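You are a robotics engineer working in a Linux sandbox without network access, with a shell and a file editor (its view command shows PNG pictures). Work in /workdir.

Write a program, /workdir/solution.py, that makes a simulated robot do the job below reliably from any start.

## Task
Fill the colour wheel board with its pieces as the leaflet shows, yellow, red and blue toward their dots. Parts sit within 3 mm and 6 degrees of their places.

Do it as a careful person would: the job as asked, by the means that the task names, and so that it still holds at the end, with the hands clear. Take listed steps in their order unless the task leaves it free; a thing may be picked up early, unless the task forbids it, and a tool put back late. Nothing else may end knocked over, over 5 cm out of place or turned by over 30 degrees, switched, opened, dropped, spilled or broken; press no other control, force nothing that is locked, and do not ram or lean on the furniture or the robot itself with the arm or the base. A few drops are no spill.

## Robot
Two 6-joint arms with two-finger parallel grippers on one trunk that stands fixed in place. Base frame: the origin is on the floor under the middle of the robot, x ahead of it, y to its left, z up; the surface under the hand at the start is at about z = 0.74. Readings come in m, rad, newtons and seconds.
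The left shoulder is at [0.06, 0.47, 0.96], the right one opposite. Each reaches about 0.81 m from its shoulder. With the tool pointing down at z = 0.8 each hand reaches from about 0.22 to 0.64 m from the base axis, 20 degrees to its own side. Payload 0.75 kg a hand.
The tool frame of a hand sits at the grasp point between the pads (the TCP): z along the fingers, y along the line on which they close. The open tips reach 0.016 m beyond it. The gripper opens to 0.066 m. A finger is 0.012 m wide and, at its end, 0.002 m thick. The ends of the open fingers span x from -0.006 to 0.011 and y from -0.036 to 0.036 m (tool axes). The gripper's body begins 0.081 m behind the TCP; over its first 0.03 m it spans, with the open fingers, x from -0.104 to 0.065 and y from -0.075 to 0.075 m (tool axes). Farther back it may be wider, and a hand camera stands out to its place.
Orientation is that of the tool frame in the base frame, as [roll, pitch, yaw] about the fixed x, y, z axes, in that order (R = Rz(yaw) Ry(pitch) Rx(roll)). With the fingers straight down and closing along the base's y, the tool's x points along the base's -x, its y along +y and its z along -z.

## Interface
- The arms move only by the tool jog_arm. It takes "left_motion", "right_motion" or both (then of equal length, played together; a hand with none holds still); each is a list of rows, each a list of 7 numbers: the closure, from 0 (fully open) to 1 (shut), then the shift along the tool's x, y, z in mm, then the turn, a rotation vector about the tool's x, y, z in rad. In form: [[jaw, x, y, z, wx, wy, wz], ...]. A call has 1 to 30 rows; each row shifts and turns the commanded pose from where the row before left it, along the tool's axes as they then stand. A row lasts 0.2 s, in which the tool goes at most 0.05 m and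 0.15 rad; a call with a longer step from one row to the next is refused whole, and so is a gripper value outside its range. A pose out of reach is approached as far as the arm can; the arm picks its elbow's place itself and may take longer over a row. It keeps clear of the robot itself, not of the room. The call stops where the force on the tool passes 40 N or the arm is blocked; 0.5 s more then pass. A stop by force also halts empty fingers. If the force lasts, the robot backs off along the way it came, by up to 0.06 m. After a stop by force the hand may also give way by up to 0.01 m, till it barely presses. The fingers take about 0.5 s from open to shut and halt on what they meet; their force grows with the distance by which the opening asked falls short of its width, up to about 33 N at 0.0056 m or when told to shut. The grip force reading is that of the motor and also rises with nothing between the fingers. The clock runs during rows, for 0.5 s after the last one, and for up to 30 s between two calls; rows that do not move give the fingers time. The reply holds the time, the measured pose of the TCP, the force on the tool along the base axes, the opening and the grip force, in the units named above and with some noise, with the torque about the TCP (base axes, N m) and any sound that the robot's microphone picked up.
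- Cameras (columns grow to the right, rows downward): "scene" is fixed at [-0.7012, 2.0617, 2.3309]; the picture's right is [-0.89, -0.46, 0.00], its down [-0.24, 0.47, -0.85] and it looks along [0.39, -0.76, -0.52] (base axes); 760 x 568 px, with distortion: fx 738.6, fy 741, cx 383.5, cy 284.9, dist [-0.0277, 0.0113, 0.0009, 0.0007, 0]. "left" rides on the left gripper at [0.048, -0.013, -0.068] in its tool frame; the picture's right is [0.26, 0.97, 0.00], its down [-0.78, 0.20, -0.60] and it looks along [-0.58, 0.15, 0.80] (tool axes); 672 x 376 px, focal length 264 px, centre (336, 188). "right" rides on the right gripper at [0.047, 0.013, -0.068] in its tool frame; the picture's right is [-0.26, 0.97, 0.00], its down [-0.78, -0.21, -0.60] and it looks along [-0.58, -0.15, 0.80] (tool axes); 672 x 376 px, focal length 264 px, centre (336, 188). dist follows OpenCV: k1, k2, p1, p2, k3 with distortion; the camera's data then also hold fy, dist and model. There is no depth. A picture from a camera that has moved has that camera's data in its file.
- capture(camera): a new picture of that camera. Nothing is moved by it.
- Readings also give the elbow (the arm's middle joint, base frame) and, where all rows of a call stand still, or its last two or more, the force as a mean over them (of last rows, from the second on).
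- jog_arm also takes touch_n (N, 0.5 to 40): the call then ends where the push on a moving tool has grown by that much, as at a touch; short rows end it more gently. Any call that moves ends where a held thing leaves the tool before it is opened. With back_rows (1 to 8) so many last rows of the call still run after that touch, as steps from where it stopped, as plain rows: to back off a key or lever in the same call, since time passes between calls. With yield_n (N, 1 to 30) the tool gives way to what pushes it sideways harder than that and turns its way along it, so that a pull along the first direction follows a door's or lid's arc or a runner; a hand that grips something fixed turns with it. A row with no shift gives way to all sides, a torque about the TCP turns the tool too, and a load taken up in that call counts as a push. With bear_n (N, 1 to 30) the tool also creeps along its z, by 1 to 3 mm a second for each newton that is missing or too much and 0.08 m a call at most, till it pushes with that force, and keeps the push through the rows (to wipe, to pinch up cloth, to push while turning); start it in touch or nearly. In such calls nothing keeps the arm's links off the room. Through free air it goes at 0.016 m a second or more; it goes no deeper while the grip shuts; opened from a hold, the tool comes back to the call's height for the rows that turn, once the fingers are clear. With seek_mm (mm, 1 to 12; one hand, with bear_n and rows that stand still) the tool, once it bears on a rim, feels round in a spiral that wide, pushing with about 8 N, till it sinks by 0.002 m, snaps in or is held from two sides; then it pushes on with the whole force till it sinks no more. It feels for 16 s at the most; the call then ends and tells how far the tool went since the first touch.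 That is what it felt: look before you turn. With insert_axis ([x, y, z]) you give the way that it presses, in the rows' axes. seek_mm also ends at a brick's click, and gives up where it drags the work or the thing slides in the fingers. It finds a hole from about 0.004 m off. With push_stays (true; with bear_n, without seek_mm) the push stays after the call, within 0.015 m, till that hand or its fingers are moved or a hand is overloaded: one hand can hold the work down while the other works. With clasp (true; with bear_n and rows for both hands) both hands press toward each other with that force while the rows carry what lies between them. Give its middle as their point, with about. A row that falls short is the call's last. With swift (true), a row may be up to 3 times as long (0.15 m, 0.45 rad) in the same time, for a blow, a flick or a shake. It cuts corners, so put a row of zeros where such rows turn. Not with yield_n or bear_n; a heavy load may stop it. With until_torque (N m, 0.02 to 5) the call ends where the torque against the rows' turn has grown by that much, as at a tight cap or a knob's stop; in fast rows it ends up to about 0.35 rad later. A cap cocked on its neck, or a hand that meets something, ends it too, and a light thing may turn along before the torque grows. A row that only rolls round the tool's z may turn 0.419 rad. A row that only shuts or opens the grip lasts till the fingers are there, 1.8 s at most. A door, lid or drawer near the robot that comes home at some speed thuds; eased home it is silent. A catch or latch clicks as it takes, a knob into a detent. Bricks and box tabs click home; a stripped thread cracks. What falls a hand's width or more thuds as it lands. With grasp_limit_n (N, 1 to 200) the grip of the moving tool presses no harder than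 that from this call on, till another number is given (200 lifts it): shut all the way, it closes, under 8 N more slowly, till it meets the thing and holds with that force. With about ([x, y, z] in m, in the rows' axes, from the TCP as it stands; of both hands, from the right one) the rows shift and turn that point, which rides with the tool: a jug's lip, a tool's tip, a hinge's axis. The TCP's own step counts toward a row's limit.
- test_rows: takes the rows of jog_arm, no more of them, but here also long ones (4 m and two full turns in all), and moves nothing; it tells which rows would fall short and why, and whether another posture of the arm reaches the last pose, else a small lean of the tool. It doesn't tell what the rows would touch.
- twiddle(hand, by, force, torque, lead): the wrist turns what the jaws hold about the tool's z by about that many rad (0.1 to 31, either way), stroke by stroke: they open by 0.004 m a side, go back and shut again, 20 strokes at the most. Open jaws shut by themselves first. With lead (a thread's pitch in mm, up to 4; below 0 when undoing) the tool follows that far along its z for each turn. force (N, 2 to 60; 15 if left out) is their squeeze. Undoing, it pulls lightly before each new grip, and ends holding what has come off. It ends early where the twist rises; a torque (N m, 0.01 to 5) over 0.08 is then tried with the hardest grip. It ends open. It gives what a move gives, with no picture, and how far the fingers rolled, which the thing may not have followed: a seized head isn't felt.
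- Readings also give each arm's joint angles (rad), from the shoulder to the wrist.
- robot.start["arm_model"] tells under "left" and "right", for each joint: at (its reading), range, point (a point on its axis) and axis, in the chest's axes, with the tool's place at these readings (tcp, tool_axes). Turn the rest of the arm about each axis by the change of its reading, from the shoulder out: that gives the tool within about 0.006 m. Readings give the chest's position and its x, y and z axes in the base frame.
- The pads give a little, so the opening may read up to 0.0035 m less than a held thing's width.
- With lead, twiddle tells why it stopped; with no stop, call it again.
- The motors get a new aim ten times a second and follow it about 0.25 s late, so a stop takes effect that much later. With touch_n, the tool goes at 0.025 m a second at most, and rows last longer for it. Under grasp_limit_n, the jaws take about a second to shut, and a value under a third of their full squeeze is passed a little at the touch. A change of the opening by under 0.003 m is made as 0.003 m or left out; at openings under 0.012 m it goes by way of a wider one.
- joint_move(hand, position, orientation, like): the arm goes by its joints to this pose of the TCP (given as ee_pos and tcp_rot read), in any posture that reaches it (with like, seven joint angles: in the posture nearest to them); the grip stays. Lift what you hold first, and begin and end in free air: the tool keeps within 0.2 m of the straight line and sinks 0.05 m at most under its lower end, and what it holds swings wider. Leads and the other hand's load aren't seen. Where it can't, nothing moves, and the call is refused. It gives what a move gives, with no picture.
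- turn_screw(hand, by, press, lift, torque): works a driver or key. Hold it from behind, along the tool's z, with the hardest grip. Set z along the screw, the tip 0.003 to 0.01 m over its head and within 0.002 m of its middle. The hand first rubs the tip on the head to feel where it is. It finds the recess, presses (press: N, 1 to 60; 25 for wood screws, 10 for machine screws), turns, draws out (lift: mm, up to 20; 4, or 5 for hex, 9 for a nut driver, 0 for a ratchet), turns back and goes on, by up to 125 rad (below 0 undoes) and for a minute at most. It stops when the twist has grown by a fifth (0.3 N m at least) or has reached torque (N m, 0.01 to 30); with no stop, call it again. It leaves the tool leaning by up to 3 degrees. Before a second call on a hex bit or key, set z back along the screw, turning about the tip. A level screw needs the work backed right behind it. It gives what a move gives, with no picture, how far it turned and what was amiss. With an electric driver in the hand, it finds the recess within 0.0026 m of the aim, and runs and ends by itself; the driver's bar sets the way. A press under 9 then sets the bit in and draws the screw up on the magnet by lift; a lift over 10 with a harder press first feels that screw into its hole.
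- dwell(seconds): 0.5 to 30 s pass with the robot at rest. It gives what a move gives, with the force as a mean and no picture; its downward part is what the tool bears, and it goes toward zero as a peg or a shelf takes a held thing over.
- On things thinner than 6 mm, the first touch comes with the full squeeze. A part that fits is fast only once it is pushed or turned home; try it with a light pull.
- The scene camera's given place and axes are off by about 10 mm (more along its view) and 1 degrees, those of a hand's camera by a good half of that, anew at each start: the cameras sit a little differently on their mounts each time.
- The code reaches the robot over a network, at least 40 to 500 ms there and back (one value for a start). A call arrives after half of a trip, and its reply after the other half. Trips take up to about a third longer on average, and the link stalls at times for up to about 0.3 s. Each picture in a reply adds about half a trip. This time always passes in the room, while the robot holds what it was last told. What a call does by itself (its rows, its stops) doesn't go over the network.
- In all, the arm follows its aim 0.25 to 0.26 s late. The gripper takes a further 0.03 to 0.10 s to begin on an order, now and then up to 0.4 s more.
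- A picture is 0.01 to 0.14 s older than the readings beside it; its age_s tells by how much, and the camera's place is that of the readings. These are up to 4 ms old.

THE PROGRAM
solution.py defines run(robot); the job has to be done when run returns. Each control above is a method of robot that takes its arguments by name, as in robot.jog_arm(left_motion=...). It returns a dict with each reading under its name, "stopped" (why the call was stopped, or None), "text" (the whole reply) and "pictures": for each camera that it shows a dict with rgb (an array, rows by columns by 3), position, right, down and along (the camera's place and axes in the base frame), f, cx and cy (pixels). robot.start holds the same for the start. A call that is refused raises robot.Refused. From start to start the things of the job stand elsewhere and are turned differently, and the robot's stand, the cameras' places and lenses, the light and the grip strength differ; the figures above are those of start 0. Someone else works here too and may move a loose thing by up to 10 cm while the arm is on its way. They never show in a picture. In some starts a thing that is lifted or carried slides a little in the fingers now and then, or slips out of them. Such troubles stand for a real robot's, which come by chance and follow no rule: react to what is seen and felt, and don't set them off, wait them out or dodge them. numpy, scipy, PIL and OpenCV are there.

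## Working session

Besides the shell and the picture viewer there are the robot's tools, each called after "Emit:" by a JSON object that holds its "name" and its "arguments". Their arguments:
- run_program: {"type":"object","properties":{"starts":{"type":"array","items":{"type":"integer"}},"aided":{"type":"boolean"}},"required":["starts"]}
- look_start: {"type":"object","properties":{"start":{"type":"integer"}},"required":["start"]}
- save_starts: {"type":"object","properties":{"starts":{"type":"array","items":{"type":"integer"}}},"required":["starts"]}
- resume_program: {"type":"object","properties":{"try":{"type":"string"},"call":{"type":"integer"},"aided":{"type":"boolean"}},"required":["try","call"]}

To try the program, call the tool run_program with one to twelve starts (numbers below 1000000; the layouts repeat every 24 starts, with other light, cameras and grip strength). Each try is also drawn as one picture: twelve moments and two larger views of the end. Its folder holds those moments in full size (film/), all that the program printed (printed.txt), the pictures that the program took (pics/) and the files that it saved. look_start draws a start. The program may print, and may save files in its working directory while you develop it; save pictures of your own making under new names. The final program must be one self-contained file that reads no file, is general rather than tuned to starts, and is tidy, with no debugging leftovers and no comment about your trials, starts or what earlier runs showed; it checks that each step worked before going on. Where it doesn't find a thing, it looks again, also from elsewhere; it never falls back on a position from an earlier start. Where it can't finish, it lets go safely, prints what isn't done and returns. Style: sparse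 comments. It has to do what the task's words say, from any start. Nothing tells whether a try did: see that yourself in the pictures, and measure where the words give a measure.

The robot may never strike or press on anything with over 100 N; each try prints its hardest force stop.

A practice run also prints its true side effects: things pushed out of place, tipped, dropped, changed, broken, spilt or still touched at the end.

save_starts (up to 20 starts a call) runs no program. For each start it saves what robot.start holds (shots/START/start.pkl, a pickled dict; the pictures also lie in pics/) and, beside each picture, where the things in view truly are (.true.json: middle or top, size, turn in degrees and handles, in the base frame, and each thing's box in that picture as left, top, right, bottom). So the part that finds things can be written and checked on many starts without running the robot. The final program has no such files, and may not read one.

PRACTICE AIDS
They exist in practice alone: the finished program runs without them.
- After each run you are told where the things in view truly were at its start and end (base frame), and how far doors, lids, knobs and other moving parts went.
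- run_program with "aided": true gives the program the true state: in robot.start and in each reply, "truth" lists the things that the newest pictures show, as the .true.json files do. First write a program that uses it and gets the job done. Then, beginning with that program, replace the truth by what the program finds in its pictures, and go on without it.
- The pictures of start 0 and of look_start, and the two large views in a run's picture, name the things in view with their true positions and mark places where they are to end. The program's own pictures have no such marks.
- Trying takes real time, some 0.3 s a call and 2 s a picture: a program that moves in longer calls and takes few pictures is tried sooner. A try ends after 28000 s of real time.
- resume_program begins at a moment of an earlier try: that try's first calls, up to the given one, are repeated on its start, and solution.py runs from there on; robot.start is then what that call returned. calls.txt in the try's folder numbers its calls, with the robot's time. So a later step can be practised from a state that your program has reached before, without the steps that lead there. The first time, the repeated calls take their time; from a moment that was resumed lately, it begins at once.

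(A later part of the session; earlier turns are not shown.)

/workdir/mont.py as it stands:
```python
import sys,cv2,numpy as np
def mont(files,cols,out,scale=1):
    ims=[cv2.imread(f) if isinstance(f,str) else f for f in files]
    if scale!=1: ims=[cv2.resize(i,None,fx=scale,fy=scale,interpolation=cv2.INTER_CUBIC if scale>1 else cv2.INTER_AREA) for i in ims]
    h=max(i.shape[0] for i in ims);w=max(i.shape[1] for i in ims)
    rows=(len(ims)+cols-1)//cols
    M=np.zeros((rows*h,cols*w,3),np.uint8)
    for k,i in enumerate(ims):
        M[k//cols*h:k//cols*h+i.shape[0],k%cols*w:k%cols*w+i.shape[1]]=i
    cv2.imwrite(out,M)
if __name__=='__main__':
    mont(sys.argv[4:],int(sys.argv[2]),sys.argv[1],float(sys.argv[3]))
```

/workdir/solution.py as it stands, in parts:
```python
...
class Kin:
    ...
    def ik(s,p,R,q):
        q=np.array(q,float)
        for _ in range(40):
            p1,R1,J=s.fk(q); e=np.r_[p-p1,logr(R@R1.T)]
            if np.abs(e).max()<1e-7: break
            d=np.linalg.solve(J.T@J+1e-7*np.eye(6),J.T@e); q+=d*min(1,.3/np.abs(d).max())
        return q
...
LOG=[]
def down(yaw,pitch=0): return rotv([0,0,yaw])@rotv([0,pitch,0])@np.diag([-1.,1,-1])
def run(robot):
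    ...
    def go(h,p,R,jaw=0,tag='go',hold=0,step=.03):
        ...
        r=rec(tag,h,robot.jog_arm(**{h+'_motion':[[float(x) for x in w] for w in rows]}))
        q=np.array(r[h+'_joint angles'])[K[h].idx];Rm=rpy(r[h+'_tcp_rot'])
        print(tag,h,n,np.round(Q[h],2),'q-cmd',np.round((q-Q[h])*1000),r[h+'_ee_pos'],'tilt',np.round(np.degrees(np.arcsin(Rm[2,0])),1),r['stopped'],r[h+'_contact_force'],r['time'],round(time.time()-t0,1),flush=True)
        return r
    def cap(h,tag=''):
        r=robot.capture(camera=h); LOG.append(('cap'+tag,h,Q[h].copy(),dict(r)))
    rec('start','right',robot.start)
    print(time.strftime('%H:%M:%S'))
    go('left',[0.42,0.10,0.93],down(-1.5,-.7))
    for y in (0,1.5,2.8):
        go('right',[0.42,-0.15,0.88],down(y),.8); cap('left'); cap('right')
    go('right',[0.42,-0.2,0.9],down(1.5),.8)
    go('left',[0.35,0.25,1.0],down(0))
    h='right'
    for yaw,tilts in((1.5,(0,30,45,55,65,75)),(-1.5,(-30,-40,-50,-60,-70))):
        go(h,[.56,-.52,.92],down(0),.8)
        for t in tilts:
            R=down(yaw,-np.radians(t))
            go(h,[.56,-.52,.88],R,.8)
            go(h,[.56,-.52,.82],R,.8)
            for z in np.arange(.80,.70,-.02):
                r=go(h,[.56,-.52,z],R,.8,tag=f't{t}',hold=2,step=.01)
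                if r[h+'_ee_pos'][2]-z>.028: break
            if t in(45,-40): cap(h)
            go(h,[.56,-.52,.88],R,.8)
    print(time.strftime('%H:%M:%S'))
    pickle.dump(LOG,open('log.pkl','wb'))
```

Emit:
{"name": "run_program", "arguments": {"starts": [0,24], "aided": true}}

```text
start 0: the program ran to its end; ended at 103 s after 64 calls; force stops 1, the hardest at 41 N; side effects: none; picture: runs/006_start0/film.png
truly, at the start (base frame, m): yellow segment middle [0.341, 0.282, 0.752], turned 23.0 degrees; amber segment middle [0.29, 0.178, 0.753], turned 89.0 degrees; orange segment middle [0.425, 0.08, 0.752], turned 87.0 degrees; vermilion segment middle [0.315, -0.532, 0.753], turned 128.0 degrees; red segment middle [0.633, -0.383, 0.752], turned 105.0 degrees; magenta segment middle [0.339, -0.263, 0.753], turned -25.0 degrees; violet segment middle [0.281, -0.434, 0.752], turned 145.0 degrees; indigo segment middle [0.316, 0.343, 0.753], turned 170.0 degrees; blue segment middle [0.428, -0.258, 0.752], turned -168.0 degrees; turquoise segment middle [0.413, 0.196, 0.753], turned -111.0 degrees; green segment middle [0.462, -0.567, 0.752], turned -51.0 degrees; lime segment middle [0.331, 0.029, 0.753], turned 31.0 degrees; yellow kite middle [0.519, 0.2, 0.752], turned -87.0 degrees; red kite middle [0.476, 0.3, 0.752], turned 103.0 degrees; blue kite middle [0.506, 0.057, 0.752], turned -137.0 degrees; orange triangle middle [0.519, -0.424, 0.752], turned 4.0 degrees
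truly, at the end (base frame, m): yellow segment middle [0.341, 0.282, 0.752], turned 23.0 degrees; amber segment middle [0.29, 0.178, 0.753], turned 89.0 degrees; orange segment middle [0.425, 0.08, 0.752], turned 87.0 degrees; vermilion segment middle [0.315, -0.532, 0.753], turned 128.0 degrees; red segment middle [0.633, -0.383, 0.752], turned 105.0 degrees; magenta segment middle [0.339, -0.263, 0.753], turned -25.0 degrees; violet segment middle [0.281, -0.434, 0.752], turned 145.0 degrees; indigo segment middle [0.316, 0.343, 0.753], turned 170.0 degrees; blue segment middle [0.428, -0.258, 0.752], turned -168.0 degrees; turquoise segment middle [0.413, 0.196, 0.753], turned -111.0 degrees; green segment middle [0.462, -0.567, 0.752], turned -51.0 degrees; lime segment middle [0.331, 0.029, 0.753], turned 31.0 degrees; yellow kite middle [0.519, 0.2, 0.752], turned -87.0 degrees; red kite middle [0.476, 0.3, 0.752], turned 103.0 degrees; blue kite middle [0.506, 0.057, 0.752], turned -137.0 degrees; orange triangle middle [0.519, -0.424, 0.752], turned 4.0 degrees
[-0.34  0.79  1.11  0.63  1.57  1.05] q-cmd [  2. -53. -38.   2.  59.  53.] [0.5613, -0.5194, 0.9193] tilt 39.6 None [-18.1, 6.1, -0.6] 81.1 57.2
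go right 3 [-0.34  0.88  1.14  0.64  1.46  0.98] q-cmd [ -0. -73. -24.   1.  60.  43.] [0.5636, -0.5205, 0.8652] tilt 39.7 None [4.2, -1.9, 4.2] 82.5 58.9
t-40 right 2 [-0.34  0.92  1.14  0.64  1.43  0.96] q-cmd [ -0. -72. -23.  -2.  57.  44.] [0.5653, -0.5214, 0.8441] tilt 39.7 None [3.5, -1.3, 3.6] 84.1 59.8
go right 3 [-0.34  0.79  1.11  0.63  1.57  1.05] q-cmd [ -0. -17. -36.   5.  59.  47.] [0.5591, -0.5191, 0.9009] tilt 40.6 None [-2.3, 0.2, -5.8] 86.0 63.4
go right 2 [-0.38  0.87  1.05  0.77  1.67  1.02] q-cmd [  1. -67. -16.   8.  44.  52.] [0.5598, -0.5193, 0.9203] tilt 49.6 None [-17.0, 7.7, -0.7] 87.2 64.1
go right 3 [-0.38  0.97  1.06  0.76  1.58  0.94] q-cmd [ -1. -79.  -1.  16.  41.  38.] [0.5638, -0.5194, 0.8647] tilt 50.1 None [4.4, -2.5, 3.4] 88.7 65.7
t-50 right 2 [-0.38  1.01  1.06  0.76  1.56  0.92] q-cmd [ -1. -74.   5.  15.  40.  33.] [0.5631, -0.5196, 0.8402] tilt 50.3 None [-11.8, 3.4, 3.3] 90.3 66.5
go right 3 [-0.38  0.87  1.05  0.77  1.67  1.02] q-cmd [ -1. -17. -24.  15.  44.  45.] [0.5595, -0.5188, 0.8986] tilt 51.0 None [-3.9, 1.0, -6.9] 91.7 67.5
go right 2 [-0.41  0.95  0.99  0.9   1.77  1.  ] q-cmd [  2. -67.  -6.  16.  31.  56.] [0.5606, -0.5182, 0.9186] tilt 59.8 None [-18.1, 8.0, 0.1] 93.0 68.3
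go right 3 [-0.41  1.06  0.98  0.89  1.7   0.92] q-cmd [  2. -83.  10.  19.  34.  41.] [0.5634, -0.519, 0.8639] tilt 60.0 None [4.4, -1.8, 3.7] 94.4 69.8
t-60 right 2 [-0.41  1.1   0.96  0.88  1.69  0.9 ] q-cmd [  2. -91.  29.  18.  28.  33.] [0.5632, -0.5189, 0.8441] tilt 60.1 None [4.8, -2.7, 3.7] 96.1 70.9
go right 3 [-0.41  0.95  0.99  0.9   1.77  1.  ] q-cmd [  2. -27.  -6.  20.  31.  47.] [0.5591, -0.5177, 0.8999] tilt 61.0 None [-3.1, 1.8, -5.8] 97.5 71.7
go right 2 [-0.43  1.03  0.93  1.04  1.86  1.01] q-cmd [  2. -76.  12.  23.  20.  47.] [0.5609, -0.5179, 0.9188] tilt 69.9 None [-18.5, 8.4, 1.3] 98.8 72.4
go right 3 [-0.43  1.16  0.89  1.02  1.82  0.93] q-cmd [  2. -86.  35.  27.  24.  42.] [0.5617, -0.5179, 0.8614] tilt 70.6 None [-17.5, 7.8, 4.7] 100.2 73.9
t-70 right 2 [-0.43  1.21  0.86  1.01  1.81  0.91] q-cmd [  2. -90.  44.  24.  23.  34.] [0.5623, -0.5181, 0.8409] tilt 70.5 None [-16.7, 7.1, 5.0] 101.8 74.8
go right 3 [-0.43  1.03  0.93  1.04  1.86  1.01] q-cmd [  0. -27.  -3.  23.  25.  47.] [0.5599, -0.519, 0.8995] tilt 71.0 None [2.5, -0.9, -4.8] 103.2 75.8
11:30:49

start 24: the program ran to its end; ended at 88 s after 64 calls; force stops 1, the hardest at 44 N; side effects: none; picture: runs/006_start24/film.png
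truly, at the start (base frame, m): yellow segment middle [0.341, 0.282, 0.752], turned 23.0 degrees; amber segment middle [0.29, 0.178, 0.753], turned 89.0 degrees; orange segment middle [0.425, 0.08, 0.752], turned 87.0 degrees; vermilion segment middle [0.315, -0.532, 0.753], turned 128.0 degrees; red segment middle [0.633, -0.383, 0.752], turned 105.0 degrees; magenta segment middle [0.339, -0.263, 0.753], turned -25.0 degrees; violet segment middle [0.281, -0.434, 0.752], turned 145.0 degrees; indigo segment middle [0.316, 0.343, 0.753], turned 170.0 degrees; blue segment middle [0.428, -0.258, 0.752], turned -168.0 degrees; turquoise segment middle [0.413, 0.196, 0.753], turned -111.0 degrees; green segment middle [0.462, -0.567, 0.752], turned -51.0 degrees; lime segment middle [0.331, 0.029, 0.753], turned 31.0 degrees; yellow kite middle [0.519, 0.2, 0.752], turned -87.0 degrees; red kite middle [0.476, 0.3, 0.752], turned 103.0 degrees; blue kite middle [0.506, 0.057, 0.752], turned -137.0 degrees; orange triangle middle [0.519, -0.424, 0.752], turned 4.0 degrees
truly, at the end (base frame, m): yellow segment middle [0.341, 0.282, 0.752], turned 23.0 degrees; amber segment middle [0.29, 0.178, 0.753], turned 89.0 degrees; orange segment middle [0.425, 0.08, 0.752], turned 87.0 degrees; vermilion segment middle [0.315, -0.532, 0.753], turned 128.0 degrees; red segment middle [0.633, -0.383, 0.752], turned 105.0 degrees; magenta segment middle [0.339, -0.263, 0.753], turned -25.0 degrees; violet segment middle [0.281, -0.434, 0.752], turned 145.0 degrees; indigo segment middle [0.316, 0.343, 0.753], turned 170.0 degrees; blue segment middle [0.428, -0.258, 0.752], turned -168.0 degrees; turquoise segment middle [0.413, 0.196, 0.753], turned -111.0 degrees; green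 segment middle [0.462, -0.567, 0.752], turned -51.0 degrees; lime segment middle [0.331, 0.029, 0.753], turned 31.0 degrees; yellow kite middle [0.519, 0.2, 0.752], turned -87.0 degrees; red kite middle [0.476, 0.3, 0.752], turned 103.0 degrees; blue kite middle [0.506, 0.057, 0.752], turned -137.0 degrees; orange triangle middle [0.519, -0.424, 0.752], turned 4.0 degrees
ight 2 [-0.34  0.79  1.11  0.63  1.57  1.05] q-cmd [  2. -67. -13.   7.  39.  35.] [0.5599, -0.5183, 0.9191] tilt 39.6 None [-17.1, 6.2, -1.8] 69.5 51.2
go right 3 [-0.34  0.88  1.14  0.64  1.46  0.98] q-cmd [  2. -75. -15.   8.  47.  36.] [0.5646, -0.5192, 0.8646] tilt 39.8 None [4.0, -2.7, 3.4] 70.7 51.9
t-40 right 2 [-0.34  0.92  1.14  0.64  1.43  0.96] q-cmd [  2. -77.  -8.   9.  44.  32.] [0.5655, -0.5193, 0.8436] tilt 39.8 None [4.8, -2.1, 3.3] 72.1 52.7
go right 3 [-0.34  0.79  1.11  0.63  1.57  1.05] q-cmd [  2. -24. -19.  14.  43.  33.] [0.559, -0.5173, 0.8998] tilt 40.9 None [-3.0, 0.8, -6.6] 73.4 54.2
go right 2 [-0.38  0.87  1.05  0.77  1.67  1.02] q-cmd [  3. -73.  -3.  10.  28.  39.] [0.5602, -0.518, 0.919] tilt 49.5 None [-17.4, 7.9, -0.5] 74.5 55.4
go right 3 [-0.38  0.97  1.06  0.76  1.58  0.94] q-cmd [  3. -82.  -1.  15.  37.  35.] [0.5647, -0.5184, 0.8649] tilt 49.9 None [4.2, -2.1, 4.1] 75.7 56.1
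t-50 right 2 [-0.38  1.01  1.06  0.76  1.56  0.92] q-cmd [  3. -84.   8.  15.  35.  30.] [0.5648, -0.5185, 0.8442] tilt 50.0 None [3.2, -2.0, 3.8] 77.0 56.9
go right 3 [-0.38  0.87  1.05  0.77  1.67  1.02] q-cmd [  1. -29.  -3.  13.  35.  31.] [0.5576, -0.5178, 0.8996] tilt 50.8 None [-3.2, 1.9, -6.4] 78.2 57.7
go right 2 [-0.41  0.95  0.99  0.9   1.77  1.  ] q-cmd [  2. -74.   6.  15.  26.  39.] [0.56, -0.5179, 0.9189] tilt 59.6 None [-17.5, 8.4, 0.2] 79.2 58.3
go right 3 [-0.41  1.06  0.98  0.89  1.7   0.92] q-cmd [  2. -80.  18.  21.  31.  31.] [0.5623, -0.5182, 0.8609] tilt 60.3 None [-10.9, 4.3, 3.1] 80.5 59.7
t-60 right 2 [-0.41  1.1   0.96  0.88  1.69  0.9 ] q-cmd [  2. -86.  33.  20.  26.  25.] [0.5624, -0.5179, 0.8408] tilt 60.4 None [-10.6, 3.9, 4.1] 81.8 62.6
go right 3 [-0.41  0.95  0.99  0.9   1.77  1.  ] q-cmd [  2. -24.  -5.  22.  26.  35.] [0.5597, -0.5175, 0.8981] tilt 61.0 None [-2.5, 3.1, -4.8] 83.0 63.3
go right 2 [-0.43  1.03  0.93  1.04  1.86  1.01] q-cmd [  2. -80.  17.  17.  14.  31.] [0.561, -0.5183, 0.9182] tilt 69.4 None [-18.9, 9.0, 1.2] 84.0 64.0
go right 3 [-0.43  1.16  0.89  1.02  1.82  0.93] q-cmd [  2. -86.  31.  23.  24.  33.] [0.5623, -0.5185, 0.8613] tilt 70.3 None [-17.5, 7.4, 4.0] 85.3 64.7
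t-70 right 2 [-0.43  1.21  0.86  1.01  1.81  0.91] q-cmd [  2. -91.  43.  22.  17.  26.] [0.5631, -0.5186, 0.841] tilt 70.3 None [-16.8, 7.9, 4.8] 86.7 66.2
go right 3 [-0.43  1.03  0.93  1.04  1.86  1.01] q-cmd [  2. -33.  -4.  23.  17.  31.] [0.5619, -0.519, 0.9012] tilt 70.5 None [18.5, -8.5, -5.4] 87.9 66.9
11:30:40
```

```bash
cd /workdir; cut -c1-200 runs/006_start0/printed.txt | head -48; ls runs/006_start0/pics | grep png
```

```text
11:29:33
go left 12 [ 0.6   0.35  1.7   0.79  0.78 -1.39] q-cmd [  2. -11.   0.   7.  -8.  -2.] [0.4202, 0.0982, 0.9364] tilt -40.8 None [-1.9, 0.9, 2.2] 3.1 1.8
go right 9 [0.73 0.53 1.42 0.   1.2  0.73] q-cmd [  2. -10.  17.  -6.   3.   8.] [0.4159, -0.1536, 0.8805] tilt 0.3 None [-9.6, -9.0, 0.8] 5.8 3.2
go right 11 [ 0.73  0.53  1.42 -0.    1.2  -0.77] q-cmd [ 3. -5.  7. -8. -2. 13.] [0.4192, -0.1509, 0.8805] tilt 0.3 None [-11.4, -9.4, 0.2] 9.7 7.1
go right 10 [ 0.73  0.53  1.42 -0.    1.2  -2.07] q-cmd [ 1. -2.  3. -6. -0.  7.] [0.4202, -0.1511, 0.8808] tilt 0.3 None [0.5, 1.7, 1.7] 13.5 10.1
go right 10 [ 0.64  0.4   1.56 -0.    1.19 -0.86] q-cmd [ 2. 30. -9. -6.  5. -9.] [0.4204, -0.2, 0.89] tilt 1.1 None [11.0, 9.6, -1.4] 17.3 14.0
go left 12 [0.65 0.03 1.73 0.   1.38 0.65] q-cmd [ -1.  15.   9.  12.  -3. -13.] [0.3483, 0.2495, 0.9921] tilt 1.3 None [0.2, -0.1, -6.6] 20.5 15.6
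go right 12 [-0.1   0.56  1.23 -0.    1.36 -0.1 ] q-cmd [  2. -22.  28.   7. -10.  -9.] [0.5555, -0.5171, 0.9233] tilt -0.3 None [-16.4, 2.2, -3.0] 23.8 18.0
go right 11 [-0.1   0.6   1.3  -0.    1.25 -1.6 ] q-cmd [  1.  -6. -10.   6.   8.   7.] [0.5615, -0.519, 0.8863] tilt -0.3 None [4.3, 0.1, 5.4] 26.8 19.5
go right 3 [-0.1   0.68  1.36 -0.    1.1  -1.6 ] q-cmd [ -1. -10.  -7.   6.   9.   1.] [0.5616, -0.5196, 0.8269] tilt -0.3 None [3.7, -0.3, 4.1] 28.2 21.0
t0 right 2 [-0.1   0.71  1.37 -0.    1.06 -1.6 ] q-cmd [ -1. -11.  -5.   6.   8.   1.] [0.5619, -0.5198, 0.8066] tilt -0.3 None [4.4, -0.1, 3.5] 29.8 21.8
t0 right 3 [-0.1   0.75  1.38 -0.    1.01 -1.6 ] q-cmd [-1. -8. -8.  6. 11.  1.] [0.5622, -0.5197, 0.7867] tilt -0.3 None [1.9, -0.5, 3.4] 31.6 22.7
t0 right 3 [-0.1   0.79  1.38 -0.    0.97 -1.6 ] q-cmd [ 2. -8. -0.  6.  6.  1.] [0.5607, -0.5184, 0.7649] tilt -0.3 None [-3.2, 0.0, 3.9] 33.5 23.7
t0 right 3 [-0.1   0.83  1.38 -0.    0.93 -1.6 ] q-cmd [  2. -31.   1.   6.  26.   3.] [0.5612, -0.5183, 0.7557] tilt -0.3 None [-21.2, 0.3, 20.7] 35.3 25.4
t0 right 3 [-0.1   0.87  1.37 -0.    0.9  -1.6 ] q-cmd [  2. -75.   8.   4.  69.   5.] [0.5607, -0.5181, 0.7565] tilt -0.2 stopped in row 4 (right hand): the force on the tool passed its limit at 41 N
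go right 6 [-0.1   0.6   1.3  -0.    1.25 -1.6 ] q-cmd [  1. -22. -31.   4.  70.   5.] [0.5559, -0.5188, 0.8998] tilt -0.2 None [-3.0, 0.6, -6.2] 38.8 27.3
go right 4 [-0.29  0.67  1.25  0.52  1.37 -1.94] q-cmd [  2. -61. -26.  -5.  58.  39.] [0.5589, -0.5189, 0.9186] tilt -29.8 None [-16.6, 4.0, -2.3] 40.4 28.9
go right 3 [-0.29  0.77  1.3   0.54  1.25 -2.01] q-cmd [ -0. -81. -19.  -2.  65.  39.] [0.5625, -0.5194, 0.8665] tilt -30.1 None [3.6, -1.4, 4.7] 41.9 29.7
t30 right 2 [-0.29  0.8   1.3   0.55  1.22 -2.04] q-cmd [ -0. -78. -16.  -3.  60.  37.] [0.5641, -0.5197, 0.8449] tilt -30.2 None [4.7, -0.8, 4.0] 43.5 30.5
go right 3 [-0.29  0.67  1.25  0.52  1.37 -1.94] q-cmd [ -0. -23. -17.   7.  51.  29.] [0.557, -0.5171, 0.8987] tilt -30.9 None [-2.6, 1.0, -6.3] 44.9 31.3
go right 2 [-0.37  0.76  1.21  0.74  1.49 -2.06] q-cmd [ -0. -68.  -9.   0.  42.  42.] [0.5583, -0.5192, 0.9181] tilt -44.8 None [-16.1, 6.3, -1.2] 46.1 32.7
go right 3 [-0.37  0.86  1.24  0.75  1.4  -2.14] q-cmd [ -0. -80.  -6.   1.  45.  40.] [0.5626, -0.52, 0.8637] tilt -45.0 None [3.4, -2.5, 4.1] 47.6 33.6
t45 right 2 [-0.37  0.9   1.23  0.76  1.37 -2.17] q-cmd [ -1. -84.   3.   1.  41.  37.] [0.5633, -0.5202, 0.8433] tilt -45.0 None [2.1, -1.5, 3.8] 49.2 34.5
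go right 3 [-0.37  0.76  1.21  0.74  1.49 -2.06] q-cmd [ -2. -28. -11.   8.  46.  37.] [0.5572, -0.518, 0.9006] tilt -46.0 None [-2.0, 1.8, -5.9] 51.1 36.6
go right 2 [-0.41  0.82  1.18  0.88  1.58 -2.11] q-cmd [  2. -71.  -7.   4.  39.  52.] [0.5593, -0.5188, 0.9194] tilt -54.8 None [-15.4, 7.9, 0.1] 52.4 38.1
go right 3 [-0.41  0.93  1.18  0.88  1.51 -2.2 ] q-cmd [ -0. -81.  -2.   4.  44.  46.] [0.5626, -0.5206, 0.8646] tilt -55.0 None [1.7, -1.5, 2.7] 53.9 38.9
t55 right 2 [-0.41  0.98  1.17  0.89  1.49 -2.23] q-cmd [ -0. -83.  11.   2.  38.  42.] [0.5621, -0.5203, 0.8422] tilt -55.0 None [-2.0, 0.3, 3.5] 55.5 39.8
go right 3 [-0.41  0.82  1.18  0.88  1.58 -2.11] q-cmd [ -2. -31.  -4.   6.  39.  43.] [0.5567, -0.5193, 0.8997] tilt -55.7 None [-2.3, 1.5, -6.0] 56.9 40.6
go right 2 [-0.44  0.9   1.14  1.01  1.67 -2.15] q-cmd [ -1. -73.   1.   8.  33.  53.] [0.559, -0.52, 0.9187] tilt -64.8 None [-16.5, 8.2, 1.5] 58.1 42.0
go right 3 [-0.44  1.02  1.12  1.01  1.62 -2.24] q-cmd [ -1. -84.  21.  14.  32.  44.] [0.561, -0.5196, 0.8616] tilt -65.5 None [-11.8, 5.2, 2.5] 59.5 42.8
t65 right 2 [-0.44  1.06  1.11  1.01  1.6  -2.26] q-cmd [  0. -84.  35.  13.  28.  36.] [0.5603, -0.5186, 0.839] tilt -65.5 None [-16.0, 5.7, 4.3] 61.2 43.7
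go right 3 [-0.44  0.9   1.14  1.01  1.67 -2.15] q-cmd [  2. -24. -18.  15.  33.  58.] [0.5613, -0.5191, 0.9008] tilt -65.8 None [-3.6, 2.5, -5.3] 62.6 44.5
go right 2 [-0.46  0.98  1.11  1.14  1.77 -2.18] q-cmd [  4. -75.   9.  18.  18.  52.] [0.5618, -0.5182, 0.9191] tilt -74.9 None [-14.9, 8.2, 2.0] 63.9 46.0
go right 3 [-0.46  1.11  1.06  1.13  1.73 -2.26] q-cmd [  4. -97.  46.  19.  23.  38.] [0.5603, -0.5176, 0.8633] tilt -75.6 None [-15.0, 6.9, 4.9] 65.3 46.8
t75 right 2 [-0.46  1.16  1.03  1.13  1.72 -2.28] q-cmd [   4. -100.   55.   19.   20.   29.] [0.5609, -0.5177, 0.8425] tilt -75.5 None [-14.3, 7.0, 5.1] 67.0 47.7
go right 3 [-0.46  0.98  1.11  1.14  1.77 -2.18] q-cmd [  4. -39.  -1.  19.  17.  47.] [0.5622, -0.5188, 0.9038] tilt -75.6 None [13.5, -5.9, -5.4] 68.4 48.7
go right 14 [-0.1   0.56  1.23 -0.    1.36 -0.1 ] q-cmd [  1. -54. -45.   9.  76.  -2.] [0.5575, -0.5181, 0.9601] tilt -1.3 None [-16.8, 1.7, -5.2] 72.0 51.4
go right 12 [-0.29  0.72  1.16  0.49  1.47  1.11] q-cmd [  1. -35. -63.   1.  82.  34.] [0.5619, -0.5195, 0.9173] tilt 30.1 None [10.3, -4.6, 3.1] 75.3 53.1
go right 3 [-0.29  0.81  1.21  0.5   1.35  1.04] q-cmd [ -1. -66. -37.  -0.  71.  41.] [0.5646, -0.5205, 0.8651] tilt 29.9 None [4.4, -2.5, 4.1] 76.7 54.7
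t-30 right 2 [-0.29  0.85  1.22  0.51  1.32  1.02] q-cmd [ -1. -75. -13.  -0.  59.  33.] [0.5633, -0.52, 0.8427] tilt 29.9 None [5.5, -2.5, 3.3] 78.3 55.6
go right 3 [-0.29  0.72  1.16  0.49  1.47  1.11] q-cmd [ -1.  -7. -51.   8.  72.  38.] [0.56, -0.5183, 0.9004] tilt 31.0 None [-2.8, 1.3, -6.4] 79.8 56.4
go right 2 [-0.34  0.79  1.11  0.63  1.57  1.05] q-cmd [  2. -53. -38.   2.  59.  53.] [0.5613, -0.5194, 0.9193] tilt 39.6 None [-18.1, 6.1, -0.6] 81.1 57.2
go right 3 [-0.34  0.88  1.14  0.64  1.46  0.98] q-cmd [ -0. -73. -24.   1.  60.  43.] [0.5636, -0.5205, 0.8652] tilt 39.7 None [4.2, -1.9, 4.2] 82.5 58.9
t-40 right 2 [-0.34  0.92  1.14  0.64  1.43  0.96] q-cmd [ -0. -72. -23.  -2.  57.  44.] [0.5653, -0.5214, 0.8441] tilt 39.7 None [3.5, -1.3, 3.6] 84.1 59.8
go right 3 [-0.34  0.79  1.11  0.63  1.57  1.05] q-cmd [ -0. -17. -36.   5.  59.  47.] [0.5591, -0.5191, 0.9009] tilt 40.6 None [-2.3, 0.2, -5.8] 86.0 63.4
go right 2 [-0.38  0.87  1.05  0.77  1.67  1.02] q-cmd [  1. -67. -16.   8.  44.  52.] [0.5598, -0.5193, 0.9203] tilt 49.6 None [-17.0, 7.7, -0.7] 87.2 64.1
go right 3 [-0.38  0.97  1.06  0.76  1.58  0.94] q-cmd [ -1. -79.  -1.  16.  41.  38.] [0.5638, -0.5194, 0.8647] tilt 50.1 None [4.4, -2.5, 3.4] 88.7 65.7
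t-50 right 2 [-0.38  1.01  1.06  0.76  1.56  0.92] q-cmd [ -1. -74.   5.  15.  40.  33.] [0.5631, -0.5196, 0.8402] tilt 50.3 None [-11.8, 3.4, 3.3] 90.3 66.5
000_left.png
000_right.png
000_scene.png
004_left.png
005_right.png
007_left.png
008_right.png
011_left.png
012_right.png
036_right.png
064_right.png
```

```bash
cd /workdir; python3 mont.py v/a.png 3 1 $(ls runs/006_start0/pics/*.png | tail -n +4)
```

```text
(no output)
```

View /workdir/v/a.png

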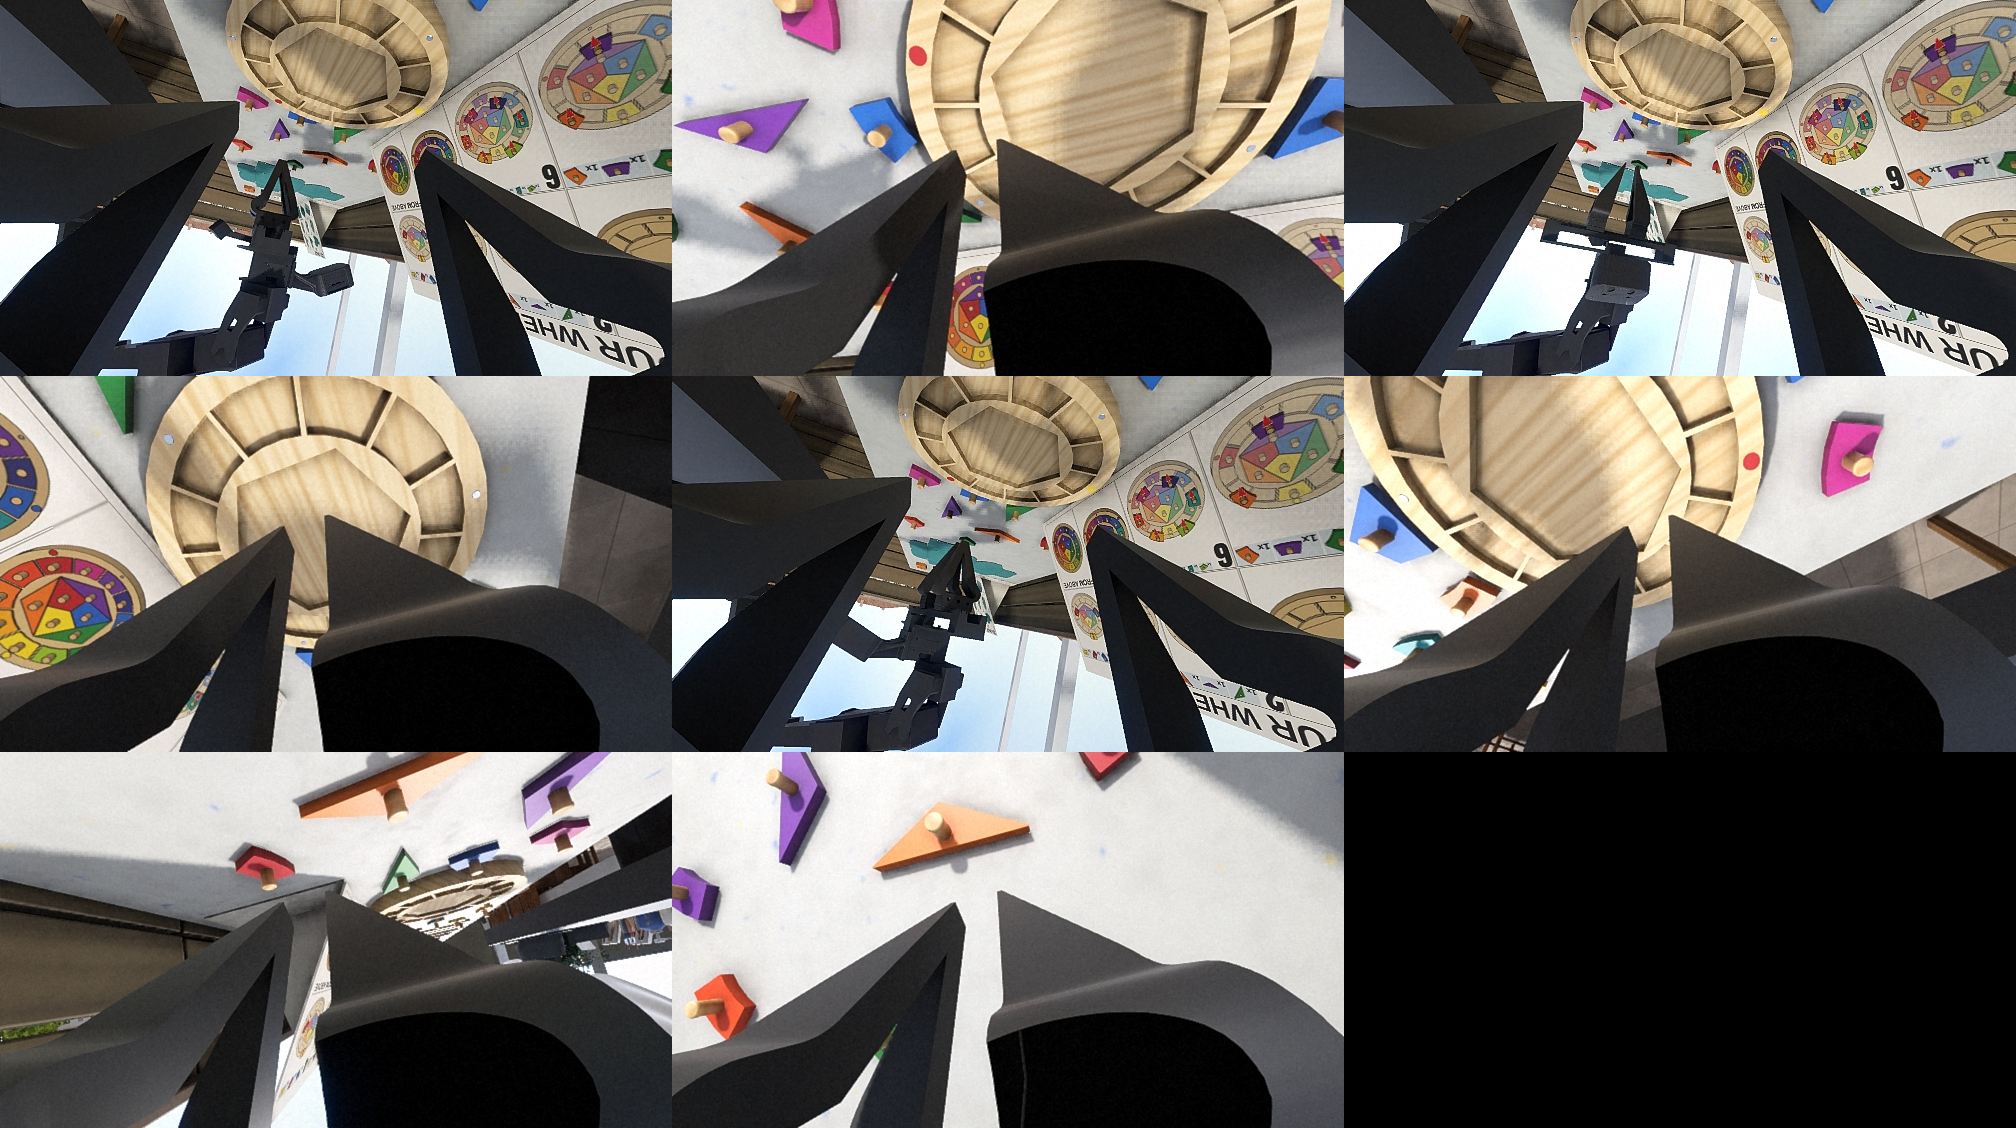

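```bash
cd /workdir; python3 - <<'E'
import cv2
from mont import mont
a=cv2.imread('runs/006_start0/pics/004_left.png')[140:376,150:400];b=cv2.imread('runs/006_start0/pics/007_left.png')[140:376,150:400]
import numpy as np
g=lambda i:(255*(i/255.)**.6).astype(np.uint8)
mont([g(a),g(b)],2,'v/a.png',4)
E
python3 - <<'E'
s=open('/workdir/solution.py').read()
i=s.index("    go('left',[0.42,0.10")
s=s[:i]+'''    go('left',[0.35,0.25,1.0],down(0))
    h='right'
    for yaw,tilts in((1.5,(0,30,40,45,50,60,70)),(-1.5,(-25,-30,-35,-40,-45,-50,-60))):
        go(h,[.56,-.52,.92],down(0),.8)
        for t in tilts:
            R=down(yaw,-np.radians(t))
            go(h,[.56,-.52,.86],R,.8)
            z0=.78 if -40<t<50 else .83
            r=go(h,[.56,-.52,z0],R,.8);d0=r[h+'_ee_pos'][2]-z0
            for z in np.arange(z0-.007,.72,-.007):
                r=go(h,[.56,-.52,z],R,.8,tag=f't{t}',step=.01)
                if r[h+'_ee_pos'][2]-z>.012: break
            if t in(45,-40): cap(h)
            go(h,[.56,-.52,.86],R,.8)
    go(h,[.45,-.4,.9],down(0),.8)
    for p in([.45,-.3,.92],[.45,-.3,.9],[.45,-.3,.92]):
        r=robot.joint_move(hand=h,position=p,orientation=[np.pi,0,np.pi]);print(r['text'][:300]);print(r[h+'_ee_pos'],r[h+'_tcp_rot'],r['time'])
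        C[h]=(np.array(p),down(0));Q[h]=K[h].ik(*C[h],Q[h])
        go(h,p,down(0),.8);go(h,np.add(p,[0,0,.02]),down(0),.8);go(h,p,down(0),.8)
    pickle.dump(LOG,open('log.pkl','wb'))
'''
open('/workdir/solution.py','w').write(s)
E
```

```text
(no output)
```

View /workdir/v/a.png

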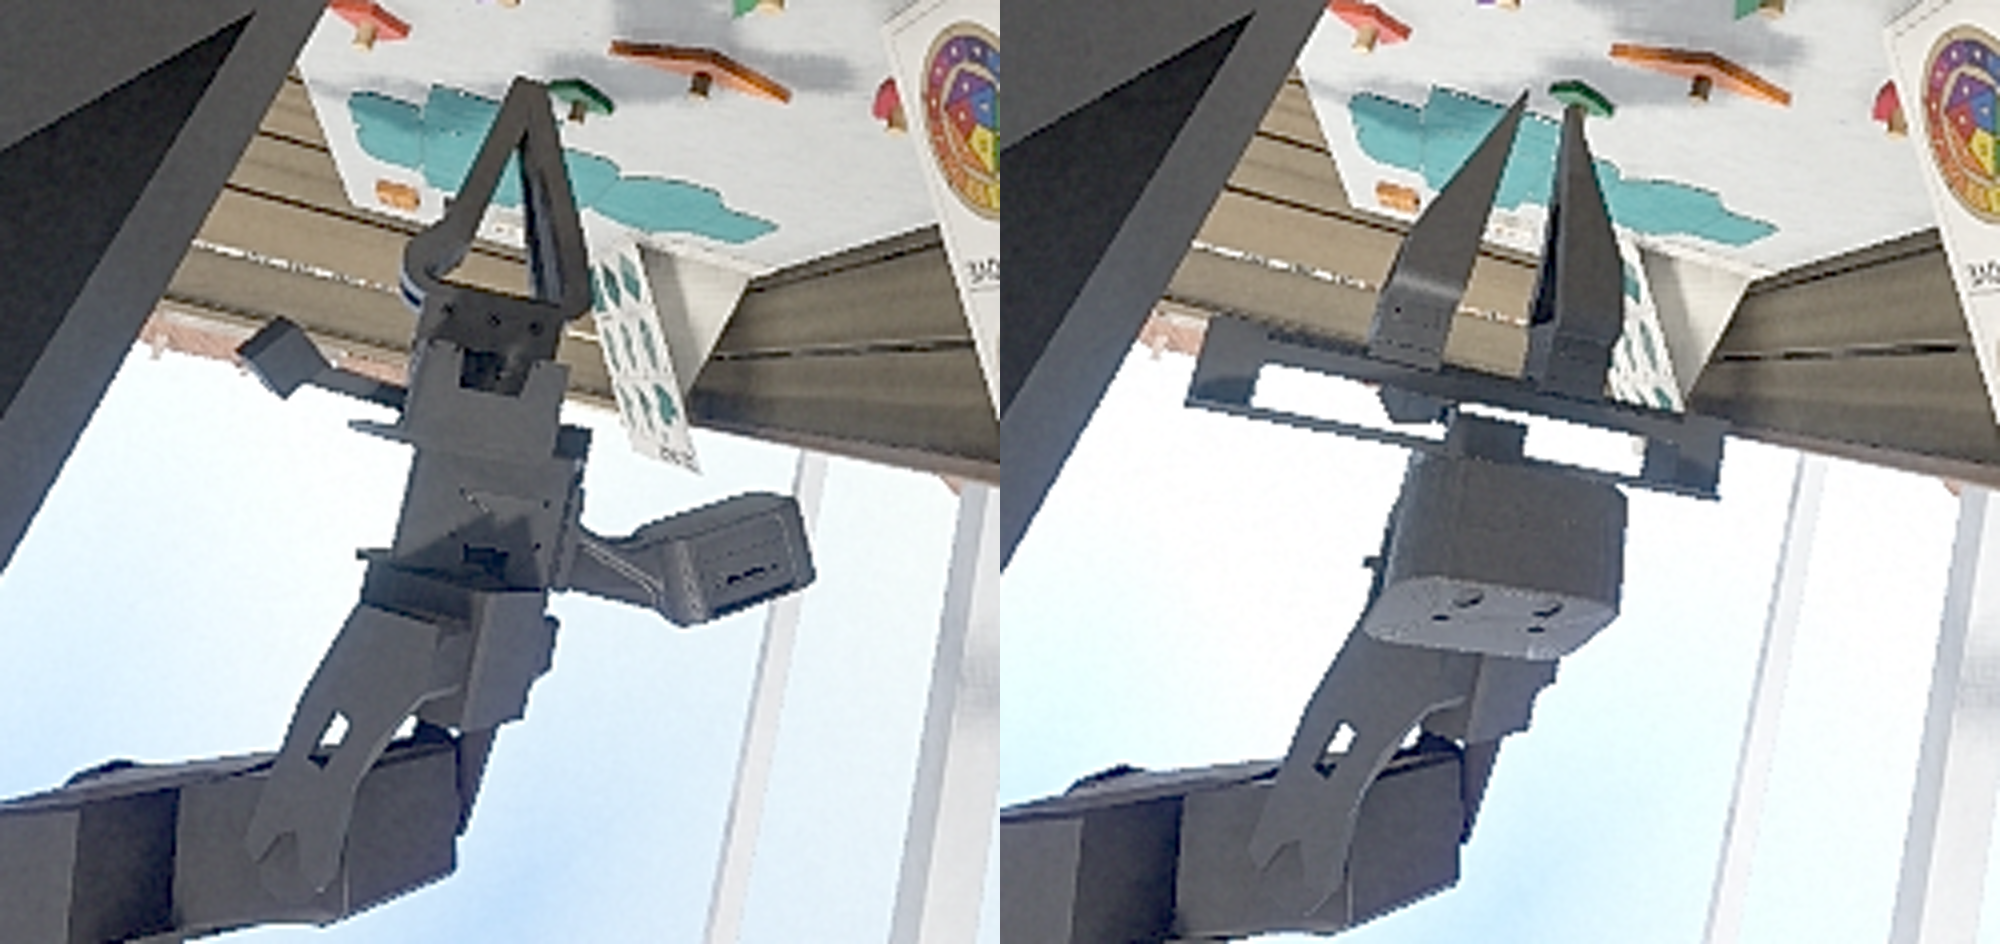

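Emit:
{"name": "run_program", "arguments": {"starts": [0]}}

```text
start 0: the program ran to its end; ended at 113 s after 88 calls; force stops 1, the hardest at 40 N; side effects: none; picture: runs/007_start0/film.png
truly, at the start (base frame, m): yellow segment middle [0.341, 0.282, 0.752], turned 23.0 degrees; amber segment middle [0.29, 0.178, 0.753], turned 89.0 degrees; orange segment middle [0.425, 0.08, 0.752], turned 87.0 degrees; vermilion segment middle [0.315, -0.532, 0.753], turned 128.0 degrees; red segment middle [0.633, -0.383, 0.752], turned 105.0 degrees; magenta segment middle [0.339, -0.263, 0.753], turned -25.0 degrees; violet segment middle [0.281, -0.434, 0.752], turned 145.0 degrees; indigo segment middle [0.316, 0.343, 0.753], turned 170.0 degrees; blue segment middle [0.428, -0.258, 0.752], turned -168.0 degrees; turquoise segment middle [0.413, 0.196, 0.753], turned -111.0 degrees; green segment middle [0.462, -0.567, 0.752], turned -51.0 degrees; lime segment middle [0.331, 0.029, 0.753], turned 31.0 degrees; yellow kite middle [0.519, 0.2, 0.752], turned -87.0 degrees; red kite middle [0.476, 0.3, 0.752], turned 103.0 degrees; blue kite middle [0.506, 0.057, 0.752], turned -137.0 degrees; orange triangle middle [0.519, -0.424, 0.752], turned 4.0 degrees
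truly, at the end (base frame, m): yellow segment middle [0.341, 0.282, 0.752], turned 23.0 degrees; amber segment middle [0.29, 0.178, 0.753], turned 89.0 degrees; orange segment middle [0.425, 0.08, 0.752], turned 87.0 degrees; vermilion segment middle [0.315, -0.532, 0.753], turned 128.0 degrees; red segment middle [0.633, -0.383, 0.752], turned 105.0 degrees; magenta segment middle [0.339, -0.263, 0.753], turned -25.0 degrees; violet segment middle [0.281, -0.434, 0.752], turned 145.0 degrees; indigo segment middle [0.316, 0.343, 0.753], turned 170.0 degrees; blue segment middle [0.428, -0.258, 0.752], turned -168.0 degrees; turquoise segment middle [0.413, 0.196, 0.753], turned -111.0 degrees; green segment middle [0.462, -0.567, 0.752], turned -51.0 degrees; lime segment middle [0.331, 0.029, 0.753], turned 31.0 degrees; yellow kite middle [0.519, 0.2, 0.752], turned -87.0 degrees; red kite middle [0.476, 0.3, 0.752], turned 103.0 degrees; blue kite middle [0.506, 0.057, 0.752], turned -137.0 degrees; orange triangle middle [0.519, -0.424, 0.752], turned 4.0 degrees
0.24 1.8  0.   1.1  0.18] q-cmd [-11. -21. -23.  16.  46. -11.] [0.4497, -0.4019, 0.9147] tilt 0.3 None [11.8, 2.1, -0.1] 100.2 81.6
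time: 101.5
left_ee_pos: [0.347, 0.2494, 0.9948]
left_tcp_rot: [-3.14, -0.004, -3.138]
left_contact_force: [1.2, -0.2, -0.6]
left_wrist_torque: [-0.01, 0.03, 0.0]
left_grip_width: 0.0659
left_grasp_force: 0.2
left_joint angles: [0.653, 0.033, 0.0, 1.751, 0.005, 1.361, 0.656]
left_elbow: [0.115, 0.42
[0.4466, -0.3026, 0.9138] [-3.138, -0.01, -3.138] 101.5
go right 1 [0.41 0.3  1.64 0.   1.2  0.41] q-cmd [-3.  6. 14.  2. -4. -3.] [0.4471, -0.3023, 0.9144] tilt 0.8 None [-11.3, -5.5, -1.2] 102.5 84.3
go right 1 [0.41 0.28 1.6  0.   1.26 0.41] q-cmd [-1. 26. 12.  2. -3. -2.] [0.4464, -0.3013, 0.9252] tilt 2.0 None [-4.4, -2.6, -5.2] 103.5 85.3
go right 1 [0.41 0.3  1.64 0.   1.2  0.41] q-cmd [ -1.   8. -13.   2.  13.  -2.] [0.4507, -0.2999, 0.9208] tilt 0.4 None [2.3, 2.1, 5.7] 104.5 86.1
time: 105.6
left_ee_pos: [0.347, 0.2494, 0.9948]
left_tcp_rot: [-3.14, -0.004, -3.138]
left_contact_force: [0.4, -0.6, 0.2]
left_wrist_torque: [0.01, -0.01, 0.03]
left_grip_width: 0.0659
left_grasp_force: 0.0
left_joint angles: [0.653, 0.033, 0.0, 1.751, 0.005, 1.361, 0.656]
left_elbow: [0.115, 0.42
[0.4496, -0.3003, 0.8992] [-3.14, -0.007, 3.14] 105.6
go right 1 [0.41 0.33 1.67 0.   1.14 0.41] q-cmd [-1.  6. -2.  2.  6. -2.] [0.4498, -0.3004, 0.8983] tilt 0.5 None [2.0, 1.6, 4.7] 106.7 88.9
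go right 1 [0.41 0.3  1.64 0.   1.2  0.41] q-cmd [-1. 31. 17.  2. -8. -2.] [0.4453, -0.3024, 0.9026] tilt 2.1 None [-4.6, -1.6, -6.1] 107.7 90.0
go right 1 [0.41 0.33 1.67 0.   1.14 0.41] q-cmd [-3.  6. -5.  2.  9. -2.] [0.4498, -0.3003, 0.8995] tilt 0.5 None [3.5, 0.6, 5.0] 108.7 91.0
time: 109.8
left_ee_pos: [0.347, 0.2494, 0.9948]
left_tcp_rot: [-3.14, -0.004, -3.138]
left_contact_force: [-0.7, -1.0, -0.4]
left_wrist_torque: [-0.03, 0.01, 0.01]
left_grip_width: 0.0659
left_grasp_force: 0.1
left_joint angles: [0.653, 0.033, 0.0, 1.751, 0.005, 1.361, 0.656]
left_elbow: [0.115, 0.
[0.4458, -0.3023, 0.9038] [-3.128, -0.037, 3.14] 109.8
go right 1 [0.41 0.3  1.64 0.   1.2  0.41] q-cmd [-1. 31. 12.  2. -3. -2.] [0.4461, -0.3021, 0.9042] tilt 2.1 None [0.6, -0.3, -4.0] 110.8 92.9
go right 1 [0.41 0.28 1.6  0.   1.26 0.41] q-cmd [-1. 40. 14.  2. -7. -2.] [0.4461, -0.3018, 0.9188] tilt 2.6 None [-1.8, -1.2, -6.7] 111.8 93.9
go right 1 [0.41 0.3  1.64 0.   1.2  0.41] q-cmd [-1. 18. -7.  2.  8. -2.] [0.4499, -0.3003, 0.9144] tilt 1.1 None [6.3, 2.3, 3.0] 112.9 95.6
```

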